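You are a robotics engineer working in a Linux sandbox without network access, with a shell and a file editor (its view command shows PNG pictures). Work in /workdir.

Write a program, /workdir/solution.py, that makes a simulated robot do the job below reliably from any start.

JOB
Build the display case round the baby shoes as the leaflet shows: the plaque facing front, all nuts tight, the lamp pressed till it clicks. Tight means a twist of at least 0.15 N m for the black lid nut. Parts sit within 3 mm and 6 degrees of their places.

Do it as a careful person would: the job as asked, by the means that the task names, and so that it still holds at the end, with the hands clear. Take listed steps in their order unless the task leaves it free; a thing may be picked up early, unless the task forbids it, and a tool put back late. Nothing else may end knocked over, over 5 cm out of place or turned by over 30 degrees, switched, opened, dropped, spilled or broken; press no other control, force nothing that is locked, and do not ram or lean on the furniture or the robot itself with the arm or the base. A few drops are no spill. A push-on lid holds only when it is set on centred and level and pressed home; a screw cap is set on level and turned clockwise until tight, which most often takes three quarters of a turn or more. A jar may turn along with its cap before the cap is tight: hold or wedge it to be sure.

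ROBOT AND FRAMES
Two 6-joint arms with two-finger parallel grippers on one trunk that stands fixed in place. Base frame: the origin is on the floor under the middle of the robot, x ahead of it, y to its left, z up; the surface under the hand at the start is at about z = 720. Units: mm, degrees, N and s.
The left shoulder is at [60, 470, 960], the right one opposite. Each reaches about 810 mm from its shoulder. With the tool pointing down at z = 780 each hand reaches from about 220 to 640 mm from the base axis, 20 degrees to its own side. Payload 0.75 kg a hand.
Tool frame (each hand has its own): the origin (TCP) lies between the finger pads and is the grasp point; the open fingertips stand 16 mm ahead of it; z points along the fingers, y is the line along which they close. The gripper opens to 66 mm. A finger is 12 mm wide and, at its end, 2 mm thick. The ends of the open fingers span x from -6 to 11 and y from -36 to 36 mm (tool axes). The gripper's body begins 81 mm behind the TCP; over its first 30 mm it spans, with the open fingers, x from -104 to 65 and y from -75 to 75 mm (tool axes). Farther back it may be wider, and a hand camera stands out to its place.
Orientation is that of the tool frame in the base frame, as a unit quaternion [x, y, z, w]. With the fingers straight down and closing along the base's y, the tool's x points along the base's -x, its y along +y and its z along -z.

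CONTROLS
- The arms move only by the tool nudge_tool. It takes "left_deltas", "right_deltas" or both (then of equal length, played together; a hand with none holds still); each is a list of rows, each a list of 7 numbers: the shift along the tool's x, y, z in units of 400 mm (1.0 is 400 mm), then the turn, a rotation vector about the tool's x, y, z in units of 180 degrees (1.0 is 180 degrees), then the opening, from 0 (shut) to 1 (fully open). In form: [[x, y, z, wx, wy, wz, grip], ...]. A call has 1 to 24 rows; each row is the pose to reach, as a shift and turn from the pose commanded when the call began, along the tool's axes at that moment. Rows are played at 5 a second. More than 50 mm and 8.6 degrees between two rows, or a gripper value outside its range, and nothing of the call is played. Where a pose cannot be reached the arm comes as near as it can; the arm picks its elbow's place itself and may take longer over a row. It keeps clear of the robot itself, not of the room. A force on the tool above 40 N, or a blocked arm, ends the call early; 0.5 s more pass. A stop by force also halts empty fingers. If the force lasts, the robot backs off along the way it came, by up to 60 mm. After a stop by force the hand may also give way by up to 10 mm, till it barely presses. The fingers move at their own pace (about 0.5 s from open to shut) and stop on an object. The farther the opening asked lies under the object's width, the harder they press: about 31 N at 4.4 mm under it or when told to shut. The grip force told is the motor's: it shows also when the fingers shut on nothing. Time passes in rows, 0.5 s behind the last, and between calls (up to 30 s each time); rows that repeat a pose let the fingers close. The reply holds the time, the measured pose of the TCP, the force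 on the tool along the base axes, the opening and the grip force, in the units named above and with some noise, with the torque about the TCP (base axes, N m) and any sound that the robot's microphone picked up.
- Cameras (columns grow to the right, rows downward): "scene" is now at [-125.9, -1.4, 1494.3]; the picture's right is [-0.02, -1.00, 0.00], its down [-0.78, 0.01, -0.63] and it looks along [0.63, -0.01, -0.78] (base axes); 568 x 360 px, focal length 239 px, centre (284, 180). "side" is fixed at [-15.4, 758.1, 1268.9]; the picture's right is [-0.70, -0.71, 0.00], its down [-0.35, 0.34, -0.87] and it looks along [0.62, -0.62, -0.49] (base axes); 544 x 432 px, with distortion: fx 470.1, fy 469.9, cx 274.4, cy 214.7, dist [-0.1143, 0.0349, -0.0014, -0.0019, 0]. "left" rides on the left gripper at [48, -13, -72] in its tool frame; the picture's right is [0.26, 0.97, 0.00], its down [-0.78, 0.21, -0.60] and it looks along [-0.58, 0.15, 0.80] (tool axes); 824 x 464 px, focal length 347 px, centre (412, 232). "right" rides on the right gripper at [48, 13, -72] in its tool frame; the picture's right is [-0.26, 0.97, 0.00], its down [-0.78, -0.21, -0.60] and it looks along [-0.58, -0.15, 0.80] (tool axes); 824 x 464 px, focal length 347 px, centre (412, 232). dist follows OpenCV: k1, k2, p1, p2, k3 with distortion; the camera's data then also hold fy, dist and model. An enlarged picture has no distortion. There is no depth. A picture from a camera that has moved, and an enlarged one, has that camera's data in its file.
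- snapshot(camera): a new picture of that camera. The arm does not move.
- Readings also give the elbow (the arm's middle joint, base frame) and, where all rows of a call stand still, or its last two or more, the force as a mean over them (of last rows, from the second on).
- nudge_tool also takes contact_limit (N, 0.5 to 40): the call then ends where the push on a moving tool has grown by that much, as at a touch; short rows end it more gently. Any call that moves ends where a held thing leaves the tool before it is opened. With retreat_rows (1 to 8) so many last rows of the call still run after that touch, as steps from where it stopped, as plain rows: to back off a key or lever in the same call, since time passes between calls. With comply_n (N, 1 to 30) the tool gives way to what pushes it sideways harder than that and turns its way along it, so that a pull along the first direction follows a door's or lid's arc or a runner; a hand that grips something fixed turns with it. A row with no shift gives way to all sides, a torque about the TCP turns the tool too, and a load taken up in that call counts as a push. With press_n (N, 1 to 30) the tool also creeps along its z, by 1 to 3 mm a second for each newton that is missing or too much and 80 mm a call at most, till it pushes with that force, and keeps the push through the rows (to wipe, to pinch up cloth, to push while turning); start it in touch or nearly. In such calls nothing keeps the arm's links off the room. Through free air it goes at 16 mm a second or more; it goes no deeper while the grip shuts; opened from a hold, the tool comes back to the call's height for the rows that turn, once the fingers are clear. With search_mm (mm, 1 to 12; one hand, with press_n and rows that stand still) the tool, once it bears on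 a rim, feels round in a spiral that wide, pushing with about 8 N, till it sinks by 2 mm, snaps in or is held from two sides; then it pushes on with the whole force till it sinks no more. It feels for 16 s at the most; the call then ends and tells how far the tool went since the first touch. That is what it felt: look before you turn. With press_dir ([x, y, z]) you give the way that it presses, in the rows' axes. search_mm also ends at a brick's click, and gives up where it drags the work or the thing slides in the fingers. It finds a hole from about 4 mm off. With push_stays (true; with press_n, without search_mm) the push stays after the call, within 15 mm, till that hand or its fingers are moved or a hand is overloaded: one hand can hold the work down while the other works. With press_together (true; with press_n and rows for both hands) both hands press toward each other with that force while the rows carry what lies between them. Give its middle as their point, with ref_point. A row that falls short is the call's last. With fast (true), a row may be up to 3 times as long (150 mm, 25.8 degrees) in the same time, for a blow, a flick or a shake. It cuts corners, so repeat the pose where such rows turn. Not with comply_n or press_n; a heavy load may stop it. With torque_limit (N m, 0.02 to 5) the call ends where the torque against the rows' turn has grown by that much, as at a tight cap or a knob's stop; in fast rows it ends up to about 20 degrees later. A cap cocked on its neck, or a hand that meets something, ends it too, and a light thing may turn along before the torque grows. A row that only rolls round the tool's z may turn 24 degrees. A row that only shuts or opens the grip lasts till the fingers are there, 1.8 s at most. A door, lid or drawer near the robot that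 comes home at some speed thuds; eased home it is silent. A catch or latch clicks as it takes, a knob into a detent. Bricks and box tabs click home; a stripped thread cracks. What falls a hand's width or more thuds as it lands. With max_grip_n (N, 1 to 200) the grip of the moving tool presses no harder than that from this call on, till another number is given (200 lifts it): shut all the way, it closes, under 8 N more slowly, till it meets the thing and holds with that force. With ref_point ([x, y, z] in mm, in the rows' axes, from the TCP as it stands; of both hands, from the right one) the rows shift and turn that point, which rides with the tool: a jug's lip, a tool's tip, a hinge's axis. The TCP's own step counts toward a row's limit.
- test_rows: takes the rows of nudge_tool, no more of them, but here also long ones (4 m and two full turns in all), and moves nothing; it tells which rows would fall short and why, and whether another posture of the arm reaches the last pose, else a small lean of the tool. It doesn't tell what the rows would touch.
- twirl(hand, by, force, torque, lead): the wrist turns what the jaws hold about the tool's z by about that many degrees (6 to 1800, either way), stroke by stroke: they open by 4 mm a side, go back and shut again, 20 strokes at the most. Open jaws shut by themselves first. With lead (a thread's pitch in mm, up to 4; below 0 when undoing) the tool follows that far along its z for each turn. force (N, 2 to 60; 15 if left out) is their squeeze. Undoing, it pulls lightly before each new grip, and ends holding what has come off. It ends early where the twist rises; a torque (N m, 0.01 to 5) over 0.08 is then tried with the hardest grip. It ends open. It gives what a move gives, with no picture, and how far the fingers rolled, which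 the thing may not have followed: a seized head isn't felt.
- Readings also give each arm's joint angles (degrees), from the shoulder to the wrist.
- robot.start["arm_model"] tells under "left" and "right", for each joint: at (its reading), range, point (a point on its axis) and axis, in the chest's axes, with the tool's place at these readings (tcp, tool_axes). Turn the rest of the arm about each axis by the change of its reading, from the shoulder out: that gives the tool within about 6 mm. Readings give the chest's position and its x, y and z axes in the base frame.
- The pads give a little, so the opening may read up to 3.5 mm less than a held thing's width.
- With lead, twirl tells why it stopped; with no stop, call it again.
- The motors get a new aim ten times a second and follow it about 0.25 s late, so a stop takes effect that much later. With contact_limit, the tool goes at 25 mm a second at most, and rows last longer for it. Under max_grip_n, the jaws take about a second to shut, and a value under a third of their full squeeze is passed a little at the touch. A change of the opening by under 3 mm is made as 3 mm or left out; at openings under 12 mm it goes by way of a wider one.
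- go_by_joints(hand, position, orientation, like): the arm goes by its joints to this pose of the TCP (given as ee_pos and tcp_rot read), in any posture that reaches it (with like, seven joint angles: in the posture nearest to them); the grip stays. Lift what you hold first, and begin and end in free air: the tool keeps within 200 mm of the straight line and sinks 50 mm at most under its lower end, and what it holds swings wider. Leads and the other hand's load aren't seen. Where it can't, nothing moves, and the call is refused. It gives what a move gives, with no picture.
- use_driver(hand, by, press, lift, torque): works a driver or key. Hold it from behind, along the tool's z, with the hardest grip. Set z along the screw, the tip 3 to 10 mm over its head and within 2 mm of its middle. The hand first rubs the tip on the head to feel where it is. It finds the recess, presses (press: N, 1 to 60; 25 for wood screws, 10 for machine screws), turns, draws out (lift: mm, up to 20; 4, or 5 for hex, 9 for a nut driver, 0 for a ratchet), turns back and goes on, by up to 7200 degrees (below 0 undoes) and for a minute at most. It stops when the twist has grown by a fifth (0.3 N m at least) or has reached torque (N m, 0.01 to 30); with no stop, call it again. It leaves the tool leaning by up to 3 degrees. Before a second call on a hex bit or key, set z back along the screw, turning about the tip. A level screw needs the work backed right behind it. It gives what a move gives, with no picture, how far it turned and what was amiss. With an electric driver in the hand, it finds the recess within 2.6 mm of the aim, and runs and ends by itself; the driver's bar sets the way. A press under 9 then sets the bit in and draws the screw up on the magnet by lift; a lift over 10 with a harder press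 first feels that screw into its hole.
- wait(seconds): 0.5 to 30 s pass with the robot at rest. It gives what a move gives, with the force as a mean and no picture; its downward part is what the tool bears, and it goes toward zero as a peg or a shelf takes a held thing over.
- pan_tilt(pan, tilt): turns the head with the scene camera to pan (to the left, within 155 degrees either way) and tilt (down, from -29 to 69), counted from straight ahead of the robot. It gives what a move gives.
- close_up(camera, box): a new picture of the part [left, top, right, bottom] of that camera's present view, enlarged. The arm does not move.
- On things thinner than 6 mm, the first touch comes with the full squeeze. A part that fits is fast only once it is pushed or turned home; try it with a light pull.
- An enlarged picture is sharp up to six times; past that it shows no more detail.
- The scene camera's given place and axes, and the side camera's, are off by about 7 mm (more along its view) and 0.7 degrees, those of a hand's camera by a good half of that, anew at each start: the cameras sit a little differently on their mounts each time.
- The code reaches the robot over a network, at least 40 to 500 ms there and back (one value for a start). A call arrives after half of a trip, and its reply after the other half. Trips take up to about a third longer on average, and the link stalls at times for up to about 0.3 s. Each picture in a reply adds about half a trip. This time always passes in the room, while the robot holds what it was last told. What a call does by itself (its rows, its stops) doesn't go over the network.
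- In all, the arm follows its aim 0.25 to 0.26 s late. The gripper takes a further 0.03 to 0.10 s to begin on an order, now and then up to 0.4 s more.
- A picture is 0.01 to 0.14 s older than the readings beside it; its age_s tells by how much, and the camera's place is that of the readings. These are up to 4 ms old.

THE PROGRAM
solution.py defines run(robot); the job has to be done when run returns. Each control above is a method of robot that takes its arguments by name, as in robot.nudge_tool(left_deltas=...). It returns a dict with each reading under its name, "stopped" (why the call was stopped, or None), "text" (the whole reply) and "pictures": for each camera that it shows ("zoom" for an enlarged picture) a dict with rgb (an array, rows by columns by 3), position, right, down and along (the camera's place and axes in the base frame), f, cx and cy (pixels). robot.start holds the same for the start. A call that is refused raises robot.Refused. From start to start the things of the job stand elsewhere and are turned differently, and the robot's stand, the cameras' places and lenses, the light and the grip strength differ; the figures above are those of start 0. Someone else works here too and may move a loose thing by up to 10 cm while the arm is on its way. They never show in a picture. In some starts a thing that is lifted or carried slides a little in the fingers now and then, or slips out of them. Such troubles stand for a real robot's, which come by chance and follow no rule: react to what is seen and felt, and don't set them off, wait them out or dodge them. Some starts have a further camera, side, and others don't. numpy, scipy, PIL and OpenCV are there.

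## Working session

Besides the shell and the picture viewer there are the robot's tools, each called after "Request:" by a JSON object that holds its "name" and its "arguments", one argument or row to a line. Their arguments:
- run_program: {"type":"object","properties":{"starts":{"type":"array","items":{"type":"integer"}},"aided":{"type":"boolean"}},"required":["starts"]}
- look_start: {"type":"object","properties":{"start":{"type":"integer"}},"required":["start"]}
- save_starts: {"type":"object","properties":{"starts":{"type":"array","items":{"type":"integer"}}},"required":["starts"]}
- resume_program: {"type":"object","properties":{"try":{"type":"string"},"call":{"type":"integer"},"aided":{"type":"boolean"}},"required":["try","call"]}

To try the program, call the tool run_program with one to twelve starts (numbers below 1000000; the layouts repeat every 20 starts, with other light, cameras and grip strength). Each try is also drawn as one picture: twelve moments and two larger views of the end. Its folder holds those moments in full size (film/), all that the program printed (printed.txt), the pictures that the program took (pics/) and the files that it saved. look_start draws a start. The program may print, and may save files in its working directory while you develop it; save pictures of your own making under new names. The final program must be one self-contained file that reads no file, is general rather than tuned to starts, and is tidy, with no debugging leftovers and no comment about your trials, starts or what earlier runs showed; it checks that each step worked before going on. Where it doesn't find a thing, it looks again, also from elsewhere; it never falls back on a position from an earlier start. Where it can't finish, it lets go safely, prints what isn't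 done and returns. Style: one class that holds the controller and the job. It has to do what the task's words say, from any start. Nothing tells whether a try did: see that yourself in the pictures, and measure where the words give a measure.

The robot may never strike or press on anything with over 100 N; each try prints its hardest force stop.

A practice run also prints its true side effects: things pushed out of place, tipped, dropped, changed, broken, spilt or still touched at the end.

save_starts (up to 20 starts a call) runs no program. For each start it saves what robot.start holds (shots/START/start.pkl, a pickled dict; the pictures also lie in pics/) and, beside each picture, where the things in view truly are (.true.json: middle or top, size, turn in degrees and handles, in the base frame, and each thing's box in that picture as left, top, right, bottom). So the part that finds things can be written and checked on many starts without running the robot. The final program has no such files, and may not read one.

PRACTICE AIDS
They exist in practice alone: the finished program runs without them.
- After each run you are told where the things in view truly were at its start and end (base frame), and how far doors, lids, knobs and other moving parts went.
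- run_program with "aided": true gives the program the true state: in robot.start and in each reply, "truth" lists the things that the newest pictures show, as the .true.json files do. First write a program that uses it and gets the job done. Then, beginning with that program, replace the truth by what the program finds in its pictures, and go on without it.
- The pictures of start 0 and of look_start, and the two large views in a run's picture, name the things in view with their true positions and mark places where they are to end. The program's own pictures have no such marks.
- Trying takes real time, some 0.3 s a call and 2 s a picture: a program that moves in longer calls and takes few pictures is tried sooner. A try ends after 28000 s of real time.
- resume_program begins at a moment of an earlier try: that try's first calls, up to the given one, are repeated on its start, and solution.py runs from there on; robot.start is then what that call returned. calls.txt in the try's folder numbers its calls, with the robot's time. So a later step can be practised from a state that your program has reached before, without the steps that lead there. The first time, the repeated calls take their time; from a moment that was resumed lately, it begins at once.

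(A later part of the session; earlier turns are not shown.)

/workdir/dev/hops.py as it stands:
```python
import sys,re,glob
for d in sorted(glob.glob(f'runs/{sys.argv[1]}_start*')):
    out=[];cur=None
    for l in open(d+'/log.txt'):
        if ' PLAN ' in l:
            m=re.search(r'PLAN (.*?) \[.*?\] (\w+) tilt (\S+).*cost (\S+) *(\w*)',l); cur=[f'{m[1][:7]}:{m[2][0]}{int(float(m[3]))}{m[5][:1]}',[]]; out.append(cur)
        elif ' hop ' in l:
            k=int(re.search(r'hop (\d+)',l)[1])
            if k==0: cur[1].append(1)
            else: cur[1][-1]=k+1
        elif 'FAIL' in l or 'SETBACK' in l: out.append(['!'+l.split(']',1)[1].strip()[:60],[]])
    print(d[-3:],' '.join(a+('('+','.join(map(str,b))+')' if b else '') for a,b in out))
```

```bash
cd /workdir; python3 dev/hops.py 015; grep -v " see " runs/015_start165/log.txt | sed -n '/PLAN nut/,$p' | sed "s/right joints allow[^|]*|//; s/left joints allow[^|]*|//; s/{'hand.*lead': 1.0}//" | cut -c1-260 | head -60
```

```text
165 shoe:r-20(2) shoe:r5(1) plaque:r-15(1) cube:r-5(1) post:r-15(1,1) post:l-10(1,1) post:r-30(1,1) post:l-30(1,1) green p:r-15(1,1) short p:r-25p(1,1) short p:r0(1,1) long pa:r0(1,1) lid:l-10(1) nut:l-40 nut:l0 !FAIL the nut is not where it was nut:l-20 nut:l0 lamp:l-10 !FAIL the fingers missed the lamp
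170 shoe:r-30(1) shoe:r15(2) plaque:r-5(2) cube:r10(1) post:r-30(1,1) post:l-10(1,1) post:l-20(1,1) post:l-30(1,1) green p:r-30(1,1) short p:r-30p(1,1) short p:r0(3,1) long pa:r-10(1,1) lid:l0(1) nut:l-25 nut:l0 nut:l-10 !FAIL the nut is not where it was nut:l-5 !FAIL the nut is not where it was !FAIL no way to bring a lamp to its place
174 shoe:r0(1) shoe:r0(1) plaque:r-15(1) cube:r5(1) post:r0(1,1) post:r-20(1,1) post:r-20(1,1) post:r-35(1,1) green p:r0(2,2) short p:r-10(1,1) short p:r0(3,2) long pa:r0(1,2) lid:l-30(1) !FAIL no way to bring a nut to its place !FAIL no way to bring a nut to its place nut:r25 nut:l-5 lamp:r-15 !FAIL the fingers missed the lamp
178 shoe:r-30(1) shoe:r20(1) plaque:r0(1) cube:r15(1) post:r-40(1,1) post:l-20(1,1) post:l-30(1,1) post:l35(2,1) !FAIL no way to bring a green panel to its place short p:r-40p(1,1) short p:r0(1,1) long pa:r-10(1,1) lid:l0(1) nut:l-30 nut:l0 nut:l-10 !FAIL no way to bring a nut to its place lamp:l5(1)
[510 t704] PLAN nut [  70.  -105.    81.5] left tilt -40.0 hold [ 0.   0.  10.4] cost 4.75  
[518 t722]   close miss [-1.1  0.4 -0.4  0.2 -0.2 -0.1] gap 20.1 force 33.2 True
[530 t740] nut down [ 0.   0.2  5.  -0.3 -0.1  0.3] [4.3, -5.6, 1.4]
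[531 t741] nut deeper [ 0.4 -0.5  3.8 -0.3 -0.  -0.2] [-9.6, 11.7, 5.2]
[534 t744] strokes -10 10
[535 t745]    CALL nudge_tool {'torque_limit': 0.3} stopped None left joints allow a turn about the tool's z of: [310.0, -30.0]
[535 t745]   stroke 0 5.0 [ 0.5  0.3  0.1 -0.2 -0.   0. ] [-8.5, 7.7, 0.9] [0.02, -0.02, 0.08]
[536 t746]    CALL nudge_tool {'torque_limit': 0.3} stopped None left joints allow a turn about the tool's z of: [300.0, -40.0]
[536 t746]   stroke 0 10.0 [ 0.8  0.3 -0.2  0.   0.  -0. ] [-6.6, 7.0, 1.2] [-0.01, -0.02, 0.04]
[541 t752]   regrip 20.1
[542 t753]    CALL nudge_tool {'torque_limit': 0.3} stopped None left joints allow a turn about the tool's z of: [320.0, -30.0]
[542 t753]   stroke 1 20.0 [ 3.2  0.1 -0.9  0.1  0.1 -0. ] [-7.6, 9.1, 2.3] [-0.03, -0.12, 0.06]
[543 t754]    CALL nudge_tool {'torque_limit': 0.3} stopped None left joints allow a turn about the tool's z of: [300.0, -40.0]
[543 t754]   stroke 1 30.0 [ 3.3  0.4 -1.1  0.3  0.5 -0.3] [-5.3, 3.9, 0.8] [0.01, -0.09, 0.12]
[547 t760]   regrip 20.8
[548 t761]    CALL nudge_tool {'torque_limit': 0.3} stopped None left joints allow a turn about the tool's z of: [320.0, -30.0]
[548 t761]   stroke 2 40.0 [-0.   0.5  0.5 -0.  -0.3 -0.1] [-7.5, 7.2, 0.0] [-0.03, -0.15, 0.06]
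[549 t762]    CALL nudge_tool {'torque_limit': 0.3} stopped None left joints allow a turn about the tool's z of: [300.0, -40.0]
[549 t762]   stroke 2 50.0 [ 0.3  0.3  0.7  0.3  0.1 -0.2] [-6.3, 3.9, 0.3] [-0.02, 0.01, 0.14]
[553 t768]   regrip 20.1
[554 t769]    CALL nudge_tool {'torque_limit': 0.3} stopped None left joints allow a turn about the tool's z of: [320.0, -30.0]
[554 t769]   stroke 3 60.0 [-1.3 -0.5 -0.1  0.1 -0.2 -0. ] [-7.5, 9.1, 1.1] [0.06, -0.19, 0.05]
[555 t771]    CALL nudge_tool {'torque_limit': 0.3} stopped None left joints allow a turn about the tool's z of: [300.0, -40.0]
[555 t771]   stroke 3 70.0 [-1.  -0.3  0.   0.4 -0.2 -0.5] [-7.5, 7.5, 0.2] [0.03, 0.0, 0.1]
[560 t777]   regrip 20.8
[561 t778]    CALL nudge_tool {'torque_limit': 0.3} stopped None left joints allow a turn about the tool's z of: [320.0, -30.0]
[561 t778]   stroke 4 80.0 [-0.7 -0.4  0.7  0.  -0.2 -0.1] [-6.3, 5.4, -1.3] [0.01, -0.05, 0.1]
[562 t779]    CALL nudge_tool {'torque_limit': 0.3} stopped None left joints allow a turn about the tool's z of: [300.0, -40.0]
[562 t779]   stroke 4 90.0 [-0.5 -0.5  0.6  0.2 -0.1 -0.4] [-6.8, 6.1, 0.2] [-0.03, -0.01, 0.07]
[565 t784]   regrip 20.1
[566 t785]    CALL nudge_tool {'torque_limit': 0.3} stopped None left joints allow a turn about the tool's z of: [320.0, -30.0]
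[566 t785]   stroke 5 100.0 [ 0.4 -0.8 -0.6  0.4  0.5  0. ] [-3.6, 2.0, 0.1] [-0.01, -0.1, 0.12]
[567 t786]    CALL nudge_tool {'torque_limit': 0.3} stopped None left joints allow a turn about the tool's z of: [300.0, -40.0]
[567 t786]   stroke 5 110.0 [ 0.6 -0.9 -0.3  0.2 -0.  -0.2] [-4.7, 2.9, 0.5] [-0.07, -0.12, 0.14]
[570 t791]   regrip 20.8
[571 t792]    CALL nudge_tool {'torque_limit': 0.3} stopped None left joints allow a turn about the tool's z of: [320.0, -30.0]
[571 t792]   stroke 6 120.0 [-0.3  0.7  0.6  0.1 -0.4  0. ] [-5.0, 6.0, 0.2] [0.02, -0.14, 0.07]
[572 t793]    CALL nudge_tool {'torque_limit': 0.3} stopped None left joints allow a turn about the tool's z of: [300.0, -40.0]
[572 t793]   stroke 6 130.0 [ 0.   0.6  0.6  0.2 -0.3  0. ] [-6.6, 5.4, 0.6] [0.01, -0.15, 0.11]
[576 t798]   regrip 20.1
[577 t799]    CALL nudge_tool {'torque_limit': 0.3} stopped None left joints allow a turn about the tool's z of: [320.0, -30.0]
[577 t799]   stroke 7 140.0 [ 0.5  0.5  0.3  0.3 -0.1 -0.1] [-7.2, 7.6, 0.9] [0.05, -0.15, 0.11]
[578 t800]    CALL nudge_tool {'torque_limit': 0.3} stopped None left joints allow a turn about the tool's z of: [300.0, -40.0]
[578 t800]   stroke 7 150.0 [ 0.7  0.4  0.   0.2  0.2 -0.2] [-5.0, 4.5, -0.1] [0.0, -0.1, 0.11]
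[582 t806]   regrip 20.8
[583 t807]    CALL nudge_tool {'torque_limit': 0.3} stopped None left joints allow a turn about the tool's z of: [320.0, -30.0]
[583 t807]   stroke 8 160.0 [-1.6  0.7  0.   0.  -0.5  0.1] [-9.4, 9.6, 1.1] [-0.06, 0.0, 0.07]
[584 t808]    CALL nudge_tool {'torque_limit': 0.3} stopped None left joints allow a turn about the tool's z of: [300.0, -40.0]
[584 t808]   stroke 8 170.0 [-1.5  0.5  0.2  0.2 -0.3 -0.2] [-8.5, 8.4, 0.1] [0.03, -0.07, 0.12]
[588 t814]   regrip 20.1
[589 t815]    CALL nudge_tool {'torque_limit': 0.3} stopped None left joints allow a turn about the tool's z of: [320.0, -30.0]
[589 t815]   stroke 9 180.0 [-5.7  0.6  3.8  0.  -1.4 -0.1] [-10.7, 13.2, -0.8] [-0.01, -0.08, 0.07]
[590 t817]    CALL nudge_tool {'torque_limit': 0.3} stopped None left joints allow a turn about the tool's z of: [300.0, -40.0]
[590 t817]   stroke 9 190.0 [-5.4  0.3  4.   0.1 -0.9 -0.3] [-11.0, 10.4, -2.3] [-0.02, -0.05, 0.06]
[595 t823]   regrip 20.8
[596 t825]    CALL nudge_tool {'torque_limit': 0.3} stopped None left joints allow a turn about the tool's z of: [320.0, -30.0]
[596 t825]   stroke 10 200.0 [1.2 0.4 0.8 0.2 0.1 0. ] [-3.8, 2.2, -0.7] [-0.01, -0.03, 0.11]
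[597 t826]    CALL nudge_tool {'torque_limit': 0.3} stopped None left joints allow a turn about the tool's z of: [300.0, -40.0]
[597 t826]   stroke 10 210.0 [1.7 0.4 0.3 0.5 0.1 0.1] [-4.5, 1.9, -0.1] [-0.09, -0.06, 0.13]
[601 t832]   regrip 20.1
```

```bash
cd /workdir && for s in 165 170 174 178; do echo "== $s"; grep -v " see " runs/015_start$s/log.txt | sed -n '/PLAN nut/,$p' | grep -v "stroke \|regrip\|torque_limit': 0.3} stopped None" | sed "s/right joints allow[^|]*|//; s/left joints allow[^|]*|//; s/{'hand.*lead': 1.0}//" | cut -c1-250 | grep -v "close miss\|seated" | tail -n +$([ $s = 165 ] && echo 5 || echo 1); done | head -110
```

```text
== 165
[627 t864] released [ 0.  -0.2  3.1 -0.1  0.7 14.6]
[627 t864] PLAN nut [ 70.  105.   81.5] left tilt 0.0 hold [0.  0.  7.5] cost 2.06  
[632 t876] FAIL the nut is not where it was
[632 t876] PLAN nut [ -70.  -105.    81.5] left tilt -20.0 hold [0.  0.  9.4] cost 2.82  
[652 t906] nut down [-0.1  0.   5.2 -0.3 -0.1  0.1] [-1.8, 5.0, 0.2]
[653 t907] nut deeper [ 0.1 -0.3  3.8 -0.2 -0.1  0.1] [-3.8, 8.4, 7.3]
[656 t910] strokes -10 15
[751 t1043] released [ 0.6 -0.5  3.3 -2.3  0.7 10.5]
[751 t1043] PLAN nut [-70.  105.   81.5] left tilt 0.0 hold [0.  0.  7.5] cost 2.07  
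[771 t1073] nut down [ 0.4 -0.7  9.4 -0.2 -0.1  0. ] [-2.7, 2.6, 7.2]
[774 t1077] nut down [-0.1  0.1  6.4  0.1 -0.2 -0.1] [0.7, 0.0, 1.2]
[775 t1079] nut deeper [-0.3  0.1  3.9 -0.  -0.  -0.1] [-3.5, 4.0, 11.0]
[778 t1081] strokes -120 0
[853 t1260]    CALL nudge_tool {'torque_limit': 0.3} stopped stopped in row 8 (left hand): the torque grew by the amount asked; the commanded pose is now the measured one  stopped in row 8 (left hand): the torque grew by the amount asked; the command
[862 t1266] released [ -0.8   0.4   0.9   0.1  -1.3 -26.5]
[862 t1266] PLAN lamp [ 0.   0.  81.5] left tilt -10.0 hold [ 0.  0. 18.] cost 1.48  
[872 t1284] FAIL the fingers missed the lamp
[874 t1289] END cpu 47.73
== 170
[517 t564] PLAN nut [  70.  -105.    81.5] left tilt -25.0 hold [0.  0.  9.8] cost 3.26  
[536 t591] nut down [ 0.4  0.1  6.2  0.2 -0.  -0.2] [0.4, -1.3, 1.2]
[537 t592] nut deeper [ 0.8 -0.4  5.1 -0.2 -0.2 -0.1] [3.6, -3.5, 9.3]
[540 t594] strokes -10 10
[637 t689] released [ 0.1 -0.   3.   0.3  0.  12.4]
[637 t689] PLAN nut [ 70.  105.   81.5] left tilt 0.0 hold [0.  0.  7.5] cost 2.15  
[657 t715] nut down [ 0.2  0.6  5.   0.   0.1 -0.1] [1.3, -0.9, 2.0]
[658 t716] nut deeper [ 0.1  0.5  3.1  0.   0.  -0.1] [0.1, 0.3, 9.0]
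[662 t786]    CALL twirl  stopped None fingers rolled: 341.0 | strokes: 5
[662 t786] twirled [  6.3  -4.1  -0.3  -2.1  -1.2 173.3] gap 66.0 [0.05, 0.01, 0.2]
[664 t817]    CALL twirl  stopped the arm has no room for the strokes fingers rolled: 3.0 | strokes: 3 | stopped: the arm has no room for the strokes
[664 t817] twirled [  5.6  -3.9  -0.2  -2.8  -2.8 172.4] gap 20.4 [-0.18, 0.19, 0.36]
[673 t823] released [ 0.4  0.4  2.1  0.   0.7 -2.4]
[673 t823] PLAN nut [ -70.  -105.    81.5] left tilt -10.0 hold [0.  0.  8.5] cost 2.31  
[680 t836] FAIL the nut is not where it was
[680 t836] PLAN nut [-70.  105.   81.5] left tilt -5.0 hold [0. 0. 8.] cost 2.12  
[682 t838] FAIL the nut is not where it was
[682 t838] FAIL no way to bring a lamp to its place
[684 t843] END cpu 45.65
== 174
[496 t576] PLAN nut [ -70.  -105.    81.5] right tilt 25.0 hold [0.  0.  9.8] cost 4.33  
[516 t615] nut down [ 1.1  2.  11.1  0.5 -0.3  0.1] [-2.2, -2.5, 8.2]
[519 t618] nut down [ 1.9  2.1 10.9  0.6 -0.5 -0. ] [-2.7, -1.8, 11.9]
[522 t620] strokes -120 0
[609 t831] released [-2.  -0.1  5.   0.1 -0.6 -0.7]
[609 t831] PLAN nut [-70.  105.   81.5] left tilt -5.0 hold [0. 0. 8.] cost 1.97  
[628 t858] nut down [-0.1  0.1  7.8  0.  -0.1  0.1] [0.0, -0.9, 2.3]
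[629 t860] nut deeper [-0.2  0.3  3.9 -0.1 -0.1  0.1] [2.1, -3.0, 9.2]
[633 t928]    CALL twirl  stopped None fingers rolled: 214.0 | strokes: 5
[633 t928] twirled [  1.5  -7.1  -0.7   6.   -0.9 137.1] gap 65.9 [0.04, 0.01, 0.31]
[635 t995]    CALL twirl  stopped None fingers rolled: 102.0 | strokes: 3
[635 t995] twirled [ -1.1 -10.3  -0.8   6.4  -1.2 140.9] gap 65.7 [-0.07, -0.04, -0.02]
[637 t1041]    CALL twirl  stopped the force on the tool changed by as much as was asked; the commanded pose is now the measured one stopped: the force on the tool changed by as much as was asked; the commanded pose is now the measured one | fingers 
[637 t1041] twirled [  4.4  -3.4  -1.3   7.5  -3.7 143.3] gap 65.9 [0.04, -0.12, 0.08]
[646 t1047] released [ 0.5  0.2  1.7 -0.1 -0.  -1.3]
[646 t1047] PLAN lamp [ 0.   0.  81.5] right tilt -15.0 hold [ 0.   0.  18.5] cost 1.83  
[660 t1077] FAIL the fingers missed the lamp
[664 t1086] END cpu 46.27
== 178
[470 t568] PLAN nut [  70.  -105.    81.5] left tilt -30.0 hold [ 0.  0. 10.] cost 3.67  
[489 t597] nut down [ 0.5 -2.2 11.6 -0.3 -0.5 -0.3] [0.6, -0.5, 7.3]
[492 t600] nut down [ 0.3  0.4  5.2  0.3 -0.3 -0.3] [2.2, -3.4, 4.6]
[493 t602] nut deeper [ 0.4  0.4  5.1  0.1 -0.5 -0.1] [-7.6, 8.7, 7.6]
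[496 t603] strokes -5 20
[583 t705] released [-0.6  0.6  5.4  0.1  1.8 20.1]
[583 t705] PLAN nut [ 70.  105.   81.5] left tilt 0.0 hold [0.  0.  7.5] cost 2.04  
[602 t731] nut down [ 0.2  0.4  4.7  0.1 -0.2  0.1] [2.4, -2.5, 0.8]
[603 t732] nut deeper [ 0.   1.   3.4 -0.  -0.2  0.1] [-7.7, 4.8, 7.9]
[607 t780]    CALL twirl  stopped the arm has no room for the strokes fingers rolled: 315.0 | strokes: 6 | stopped: the arm has no room for the strokes
[607 t780] twirled [   0.7    0.7   -0.8   -0.2   -0.2 -149.4] gap 20.8 [-0.05, -0.03, 0.08]
[616 t786] released [0.3 0.5 2.3 0.3 1.1 3.3]
[616 t786] PLAN nut [ -70.  -105.    81.5] left tilt -10.0 hold [0.  0.  8.5] cost 2.37  
[637 t814] nut down [-0.   0.1  6.5 -0.   0.  -0.1] [-6.3, 8.6, 0.4]
[638 t816] nut deeper [-0.4 -0.5  3.7 -0.1  0.1  0. ] [0.0, -0.1, 9.7]
[641 t817] strokes -45 25
[731 t957] released [-0.5 -0.2  0.9  0.1 -0.2 27.1]
[731 t957] FAIL no way to bring a nut to its place
[731 t957] PLAN lamp [ 0.   0.  81.5] left tilt 5.0 hold [ 0.   0.  17.5] cost 1.78  
[750 t983]   hop 0 aim [0. 0.] landed [-0.5  0.7  0.3] F [-2.6, 3.6, 0.6]
[751 t984]   lower -2.5 [ 0.9 -0.2  2.6 -0.1 -0.1  0.2] F [-0.6, 1.7, 6.1]
[759 t990] released [ 1.4 -0.3  3.6 -0.2 -0.6 -0.2]
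[765 t1002] tap 3 [-1.   1.1 -0.1 -0.  -0.1  0.1] [-5.5, 6.3, 5.2] ]
chest axes: [[1.0, 0.0, 0.0001], [0.0, 1.0, 0.0], [-0.0001, 0.0, 1.0]]
head pan, tilt: [0.1, 52.0]
[766 t1003] tap 6 [-1.5  1.2  0.2  0.  -0.3  0.1] [3.0, -4.0, 14.7] ]
chest axes: [[1.0, 0.0, 0.0002], [0.0, 1.0, 0.0], [-0.0002, 0.0, 1.0]]
head pan, tilt: [0.1, 52.0]
[767 t1004] tap 9 [-1.4  1.2  0.3 -0.1 -0.3  0.1] [1.1, -1.7, 15.6] ]
chest axes: [[1.0, 0.0, 0.0003], [0.0, 1.0, 0.0], [-0.0003, 0.0, 1.0]]
head pan, tilt: [0.1, 52.0]
[768 t1005] tap 12 [-0.7  1.   1.4 -0.1 -0.4  0.1] [-2.3, 3.2, 15.4] , 0.0, 0.0002], [0.0, 1.0, 0.0001], [-0.0002, -0.0001, 1.0]]
head pan, tilt: [0.1, 52.0]
heard: snap
[769 t1006] tap 16 [-0.8  0.9  1.4 -0.1 -0.2  0.1] [-3.1, 3.1, 19.3]  axes: [[1.0, 0.0, 0.0003], [0.0, 1.0, 0.0001], [-0.0003, -0.0001, 1.0]]
head pan, tilt: [0.1, 52.0]
[770 t1008] tap 20 [-1.   1.   1.6 -0.1 -0.2  0.1] [0.1, 1.0, 25.7] ]
chest axes: [[1.0, 0.0, 0.0004], [0.0, 1.0, 0.0], [-0.0004, 0.0, 1.0]]
head pan, tilt: [0.1, 52.0]
[771 t1009] tap 25 [-1.   1.   1.7 -0.1 -0.2  0.1] [0.9, 1.1, 29.3]  axes: [[1.0, 0.0, 0.0004], [0.0, 1.0, 0.0001], [-0.0004, -0.0001, 1.0]]
head pan, tilt: [0.1, 52.0]
[776 t1015] END cpu 46.86
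```

```bash
cd /workdir && grep "stroke 1[012] \|stroke 9 " runs/015_start165/log.txt | tail -6 | cut -c1-150; grep -A1 "stopped in row 8" runs/015_start165/log.txt | cut -c300-600;  sed -n '/PLAN short pane \[  0. 105/,/released/p' runs/015_start165/log.txt | grep -v "lower\| post \| base " | cut -c1-150 | sed 's/      see//'
```

```text
[835 t1218]   stroke 9 1200.0 [ 0.1 -0.5  1.1  0.2  0.1 -0. ] [-0.7, -0.1, -3.2] [-0.07, -0.04, 0.07]
[841 t1230]   stroke 10 1260.0 [ 0.5  0.1  1.  -0.   0.3 -0.2] [3.3, -3.8, 0.3] [0.22, -0.02, 0.08]
[842 t1233]   stroke 10 1320.0 [ 0.3 -0.2  1.2  0.3  0.3 -0.6] [0.9, -1.8, 0.4] [-0.14, -0.14, 0.09]
[847 t1244]   stroke 11 1380.0 [ 0.5  0.   1.1  0.1  0.2 -0.4] [1.7, -4.6, -1.6] [-0.06, 0.2, 0.14]
[848 t1247]   stroke 11 1440.0 [ 0.2 -0.5  1.3  0.3 -0.  -0.5] [-0.4, -2.6, -2.6] [-0.04, -0.04, 0.19]
[853 t1260]   stroke 12 1500.0 [ -1.    2.4  -1.   -0.2  -0.5 -25.2] [-0.3, 0.8, -0.9] [-0.01, 0.08, -0.18]
ked; the commanded pose is now the measured one

[349 t486] PLAN short pane [  0. 105.   0.] right tilt -25.0 hold [-45.    0.   59.3] cost 5.07 pass 
[351 t491] right short pane ok m0.54 n54 [ 0.7 -0.2 -0.1  0.3 -0.1  0.3] sd [0.4 0.1 1.1 0.1 0.3 0.2]
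[353 t493] right short pane ok m0.57 n76 [-0.3  1.5 -0.3  0.3 -0.2  0.3] sd [0.3 0.1 0.9 0.1 0.2 0.1]
[357 t499]   close miss [ 1.8  0.9 -1.5 -0.1  0.3  0.1] gap 2.8 force 33.3 True
[359 t501] right short pane ok m0.77 n63 [-0.2  0.3 -1.9 -0.2  0.2 -0. ] sd [1.7 0.1 1.1 0.1 1.3 0.2]
[361 t505] right short pane ok m0.65 n65 [-1.3  0.  -1.3 -0.   1.3  0.3] sd [1.5 0.1 0.9 0.1 1.1 0.2]
[363 t509] left short pane ok m0.75 n80 [-0.1 -0.4 -0.2  0.1 -0.2 -0.3] sd [0.4 0.1 1.3 0.1 0.5 0.1]
[365 t511] left short pane ok m0.76 n97 [ 0.8 -0.4  1.2  0.1  0.  -0.1] sd [0.2 0.1 0.7 0.1 0.3 0.1]
[368 t515]   close miss [ 0.1 -0.5  0.3  0.1 -0.  -0. ] gap 2.8 force 33.4 True
[372 t523] left short pane ok m0.82 n58 [-0.5  0.7 -0.3  0.   0.1  0.4] sd [0.5 0.1 0.8 0.1 0.6 0.2]
[378 t540] left short pane ok m0.75 n58 [-0.6  0.3 -1.1 -0.3 -0.   0.1] sd [0.5 0.1 0.7 0.1 0.6 0.2]
[381 t543] left short pane ok m0.73 n58 [-0.3  0.  -1.2 -0.3 -0.2 -0. ] sd [0.4 0.1 0.7 0.1 0.6 0.1]
[385 t547] scene short pane NO m0.61 n5 [-4.3  0.2  1.5  0.5  4.4  0.4] sd [3.4 1.2 3.  0.9 3.7 0.6]
[386 t547] left short pane ok m0.79 n57 [-0.5  0.  -0.9 -0.3 -0.1  0. ] sd [0.5 0.1 0.7 0.1 0.6 0.1]
[386 t547]   hop 0 aim [0. 0.] landed [0.8 0.  0.9] F [1.4, -1.6, 2.2]
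[391 t552] left short pane ok m0.83 n54 [ 0.   0.1 -0.6 -0.1 -0.2 -0. ] sd [0.7 0.1 0.7 0.1 0.7 0.2]
[391 t552]   hop 0 aim [-0.  0.] landed [-0.4 -1.7 -0.1] F [-2.6, 4.7, -0.2]
[394 t554] left short pane ok m0.77 n53 [ 1.   0.  -1.1 -0.2 -1.4  0.2] sd [0.9 0.1 0.7 0.1 0.8 0.2]
[394 t554] seated [ 1.1 -2.7 65.2 -0.5  0.6 -0.1]
[399 t561] scene short pane NO m0.53 n13 [-0.2 -0.3  0.  -0.1 -0.3 -2.2] sd [1.8 0.4 2.1 0.9 1.  0.5]
[400 t561] left short pane ok m0.68 n85 [-0.1 -0.7 -1.3  0.5 -0.6  0.7] sd [0.5 0.1 1.1 0.1 0.5 0.1]
[400 t561] released [ 1.4 -1.5 64.1 -0.9  1.2  0.7]
```

```bash
cd /workdir && grep -n "lower" runs/015_start165/log.txt | sed -n '/\[39[0-9]/p' | cut -c1-150;  python3 dev/sheet.py /tmp/a.jpg runs/015_start165 380 390 399 381 391 400 -c 3 -s 0.9 2>&1 | tail -1; ls runs/015_start165/ov | sed -n '/03[789]\|040/p' | tr '\n' ' '; ls runs/015_start165/pics | grep "^3[789].*png" | tr '\n' ' '
```

```text
388:[392 t554]   lower 58.25 [ 2.1 -2.7 66.2 -0.5 -0.8 -0.2] F [1.2, -2.1, 8.1]
0372.jpg 0377.jpg 0378.jpg 0380.jpg 0381.jpg 0385.jpg 0386.jpg 0390.jpg 0391.jpg 0393.jpg 0394.jpg 0399.jpg 0400.jpg 0404.jpg 0406.jpg 370_right.png 374_zoom.png 375_right.png 383_zoom.png 384_right.png 389_zoom.png 390_right.png 392_right.png 394_right.png 
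```

View /tmp/a.jpg

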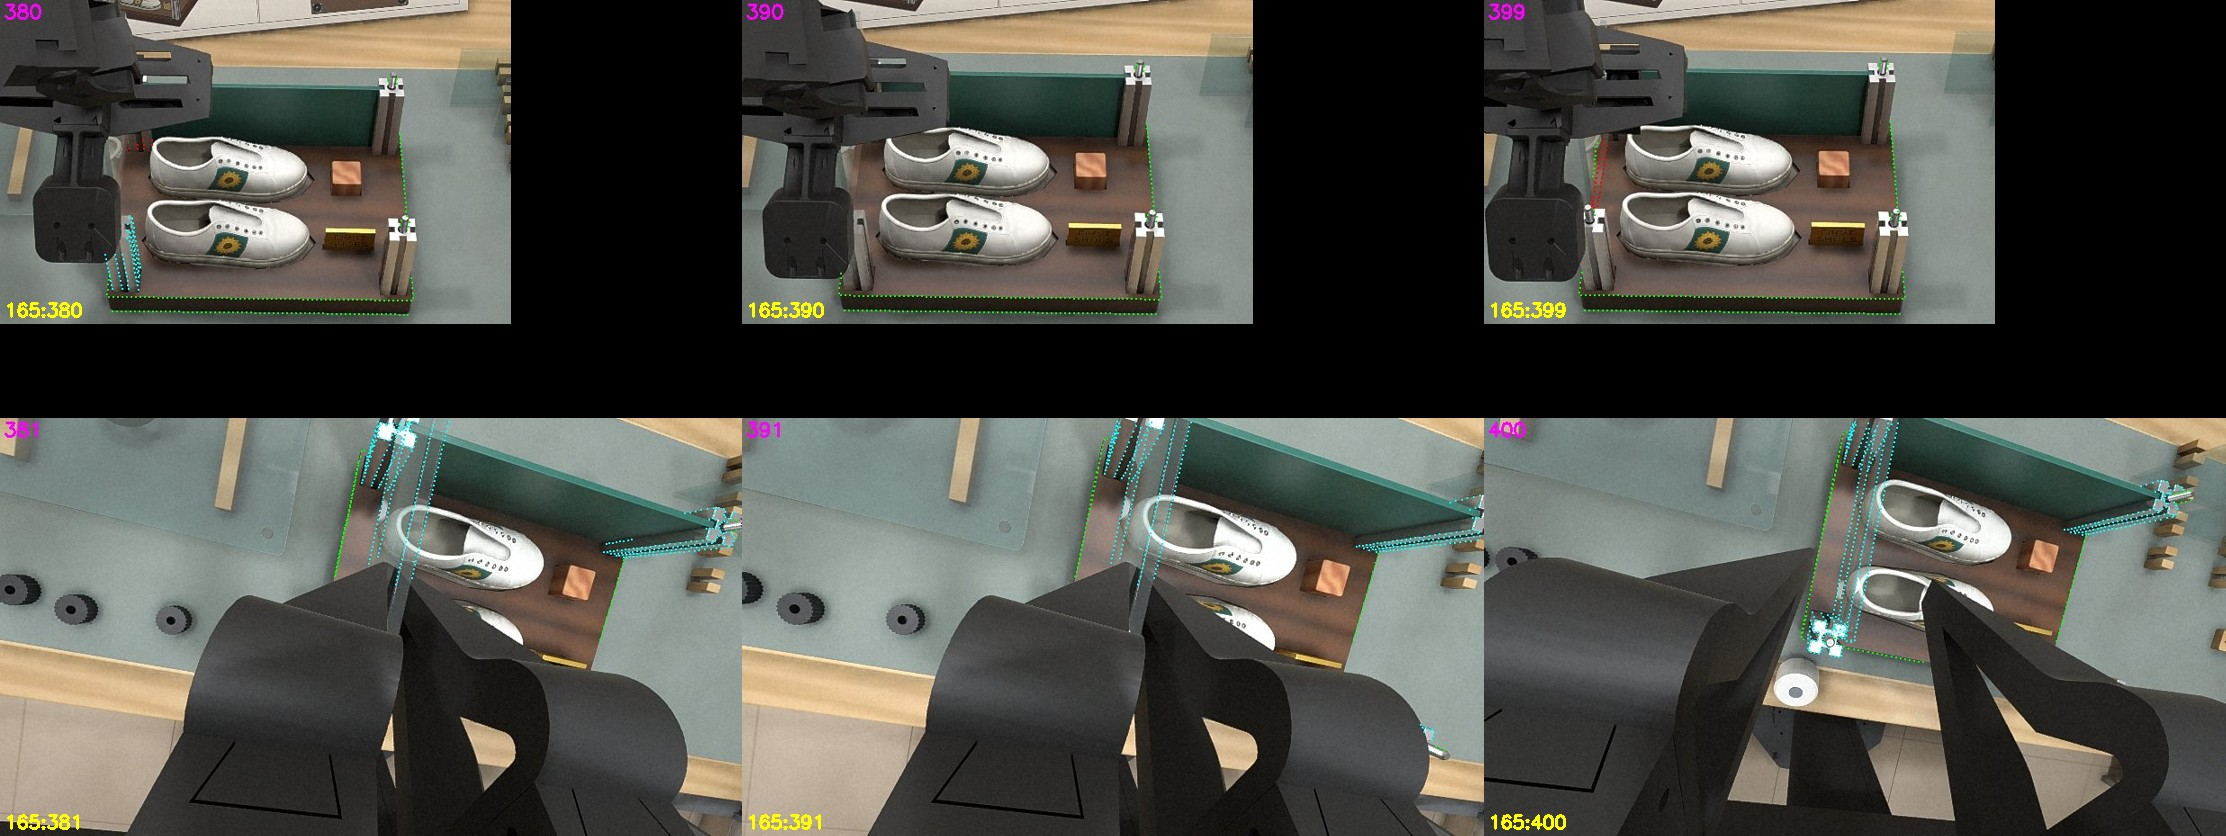

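```bash
cd /workdir && wc -l src/*.py dev/*.py
```

```text
  144 src/a_geom.py
  191 src/b_edges.py
   77 src/c_arm.py
   82 src/d_views.py
  134 src/e_parts.py
  228 src/f_filter.py
  145 src/g_motion.py
  119 src/h_plan.py
  258 src/i_skills.py
   54 dev/ctl.py
   44 dev/fake.py
   12 dev/hops.py
   77 dev/log.py
    3 dev/r1.py
   56 dev/r2.py
   19 dev/sheet.py
   17 dev/stiff.py
    4 dev/sub.py
   30 dev/test_plan.py
   26 dev/test_survey.py
 1720 total
```

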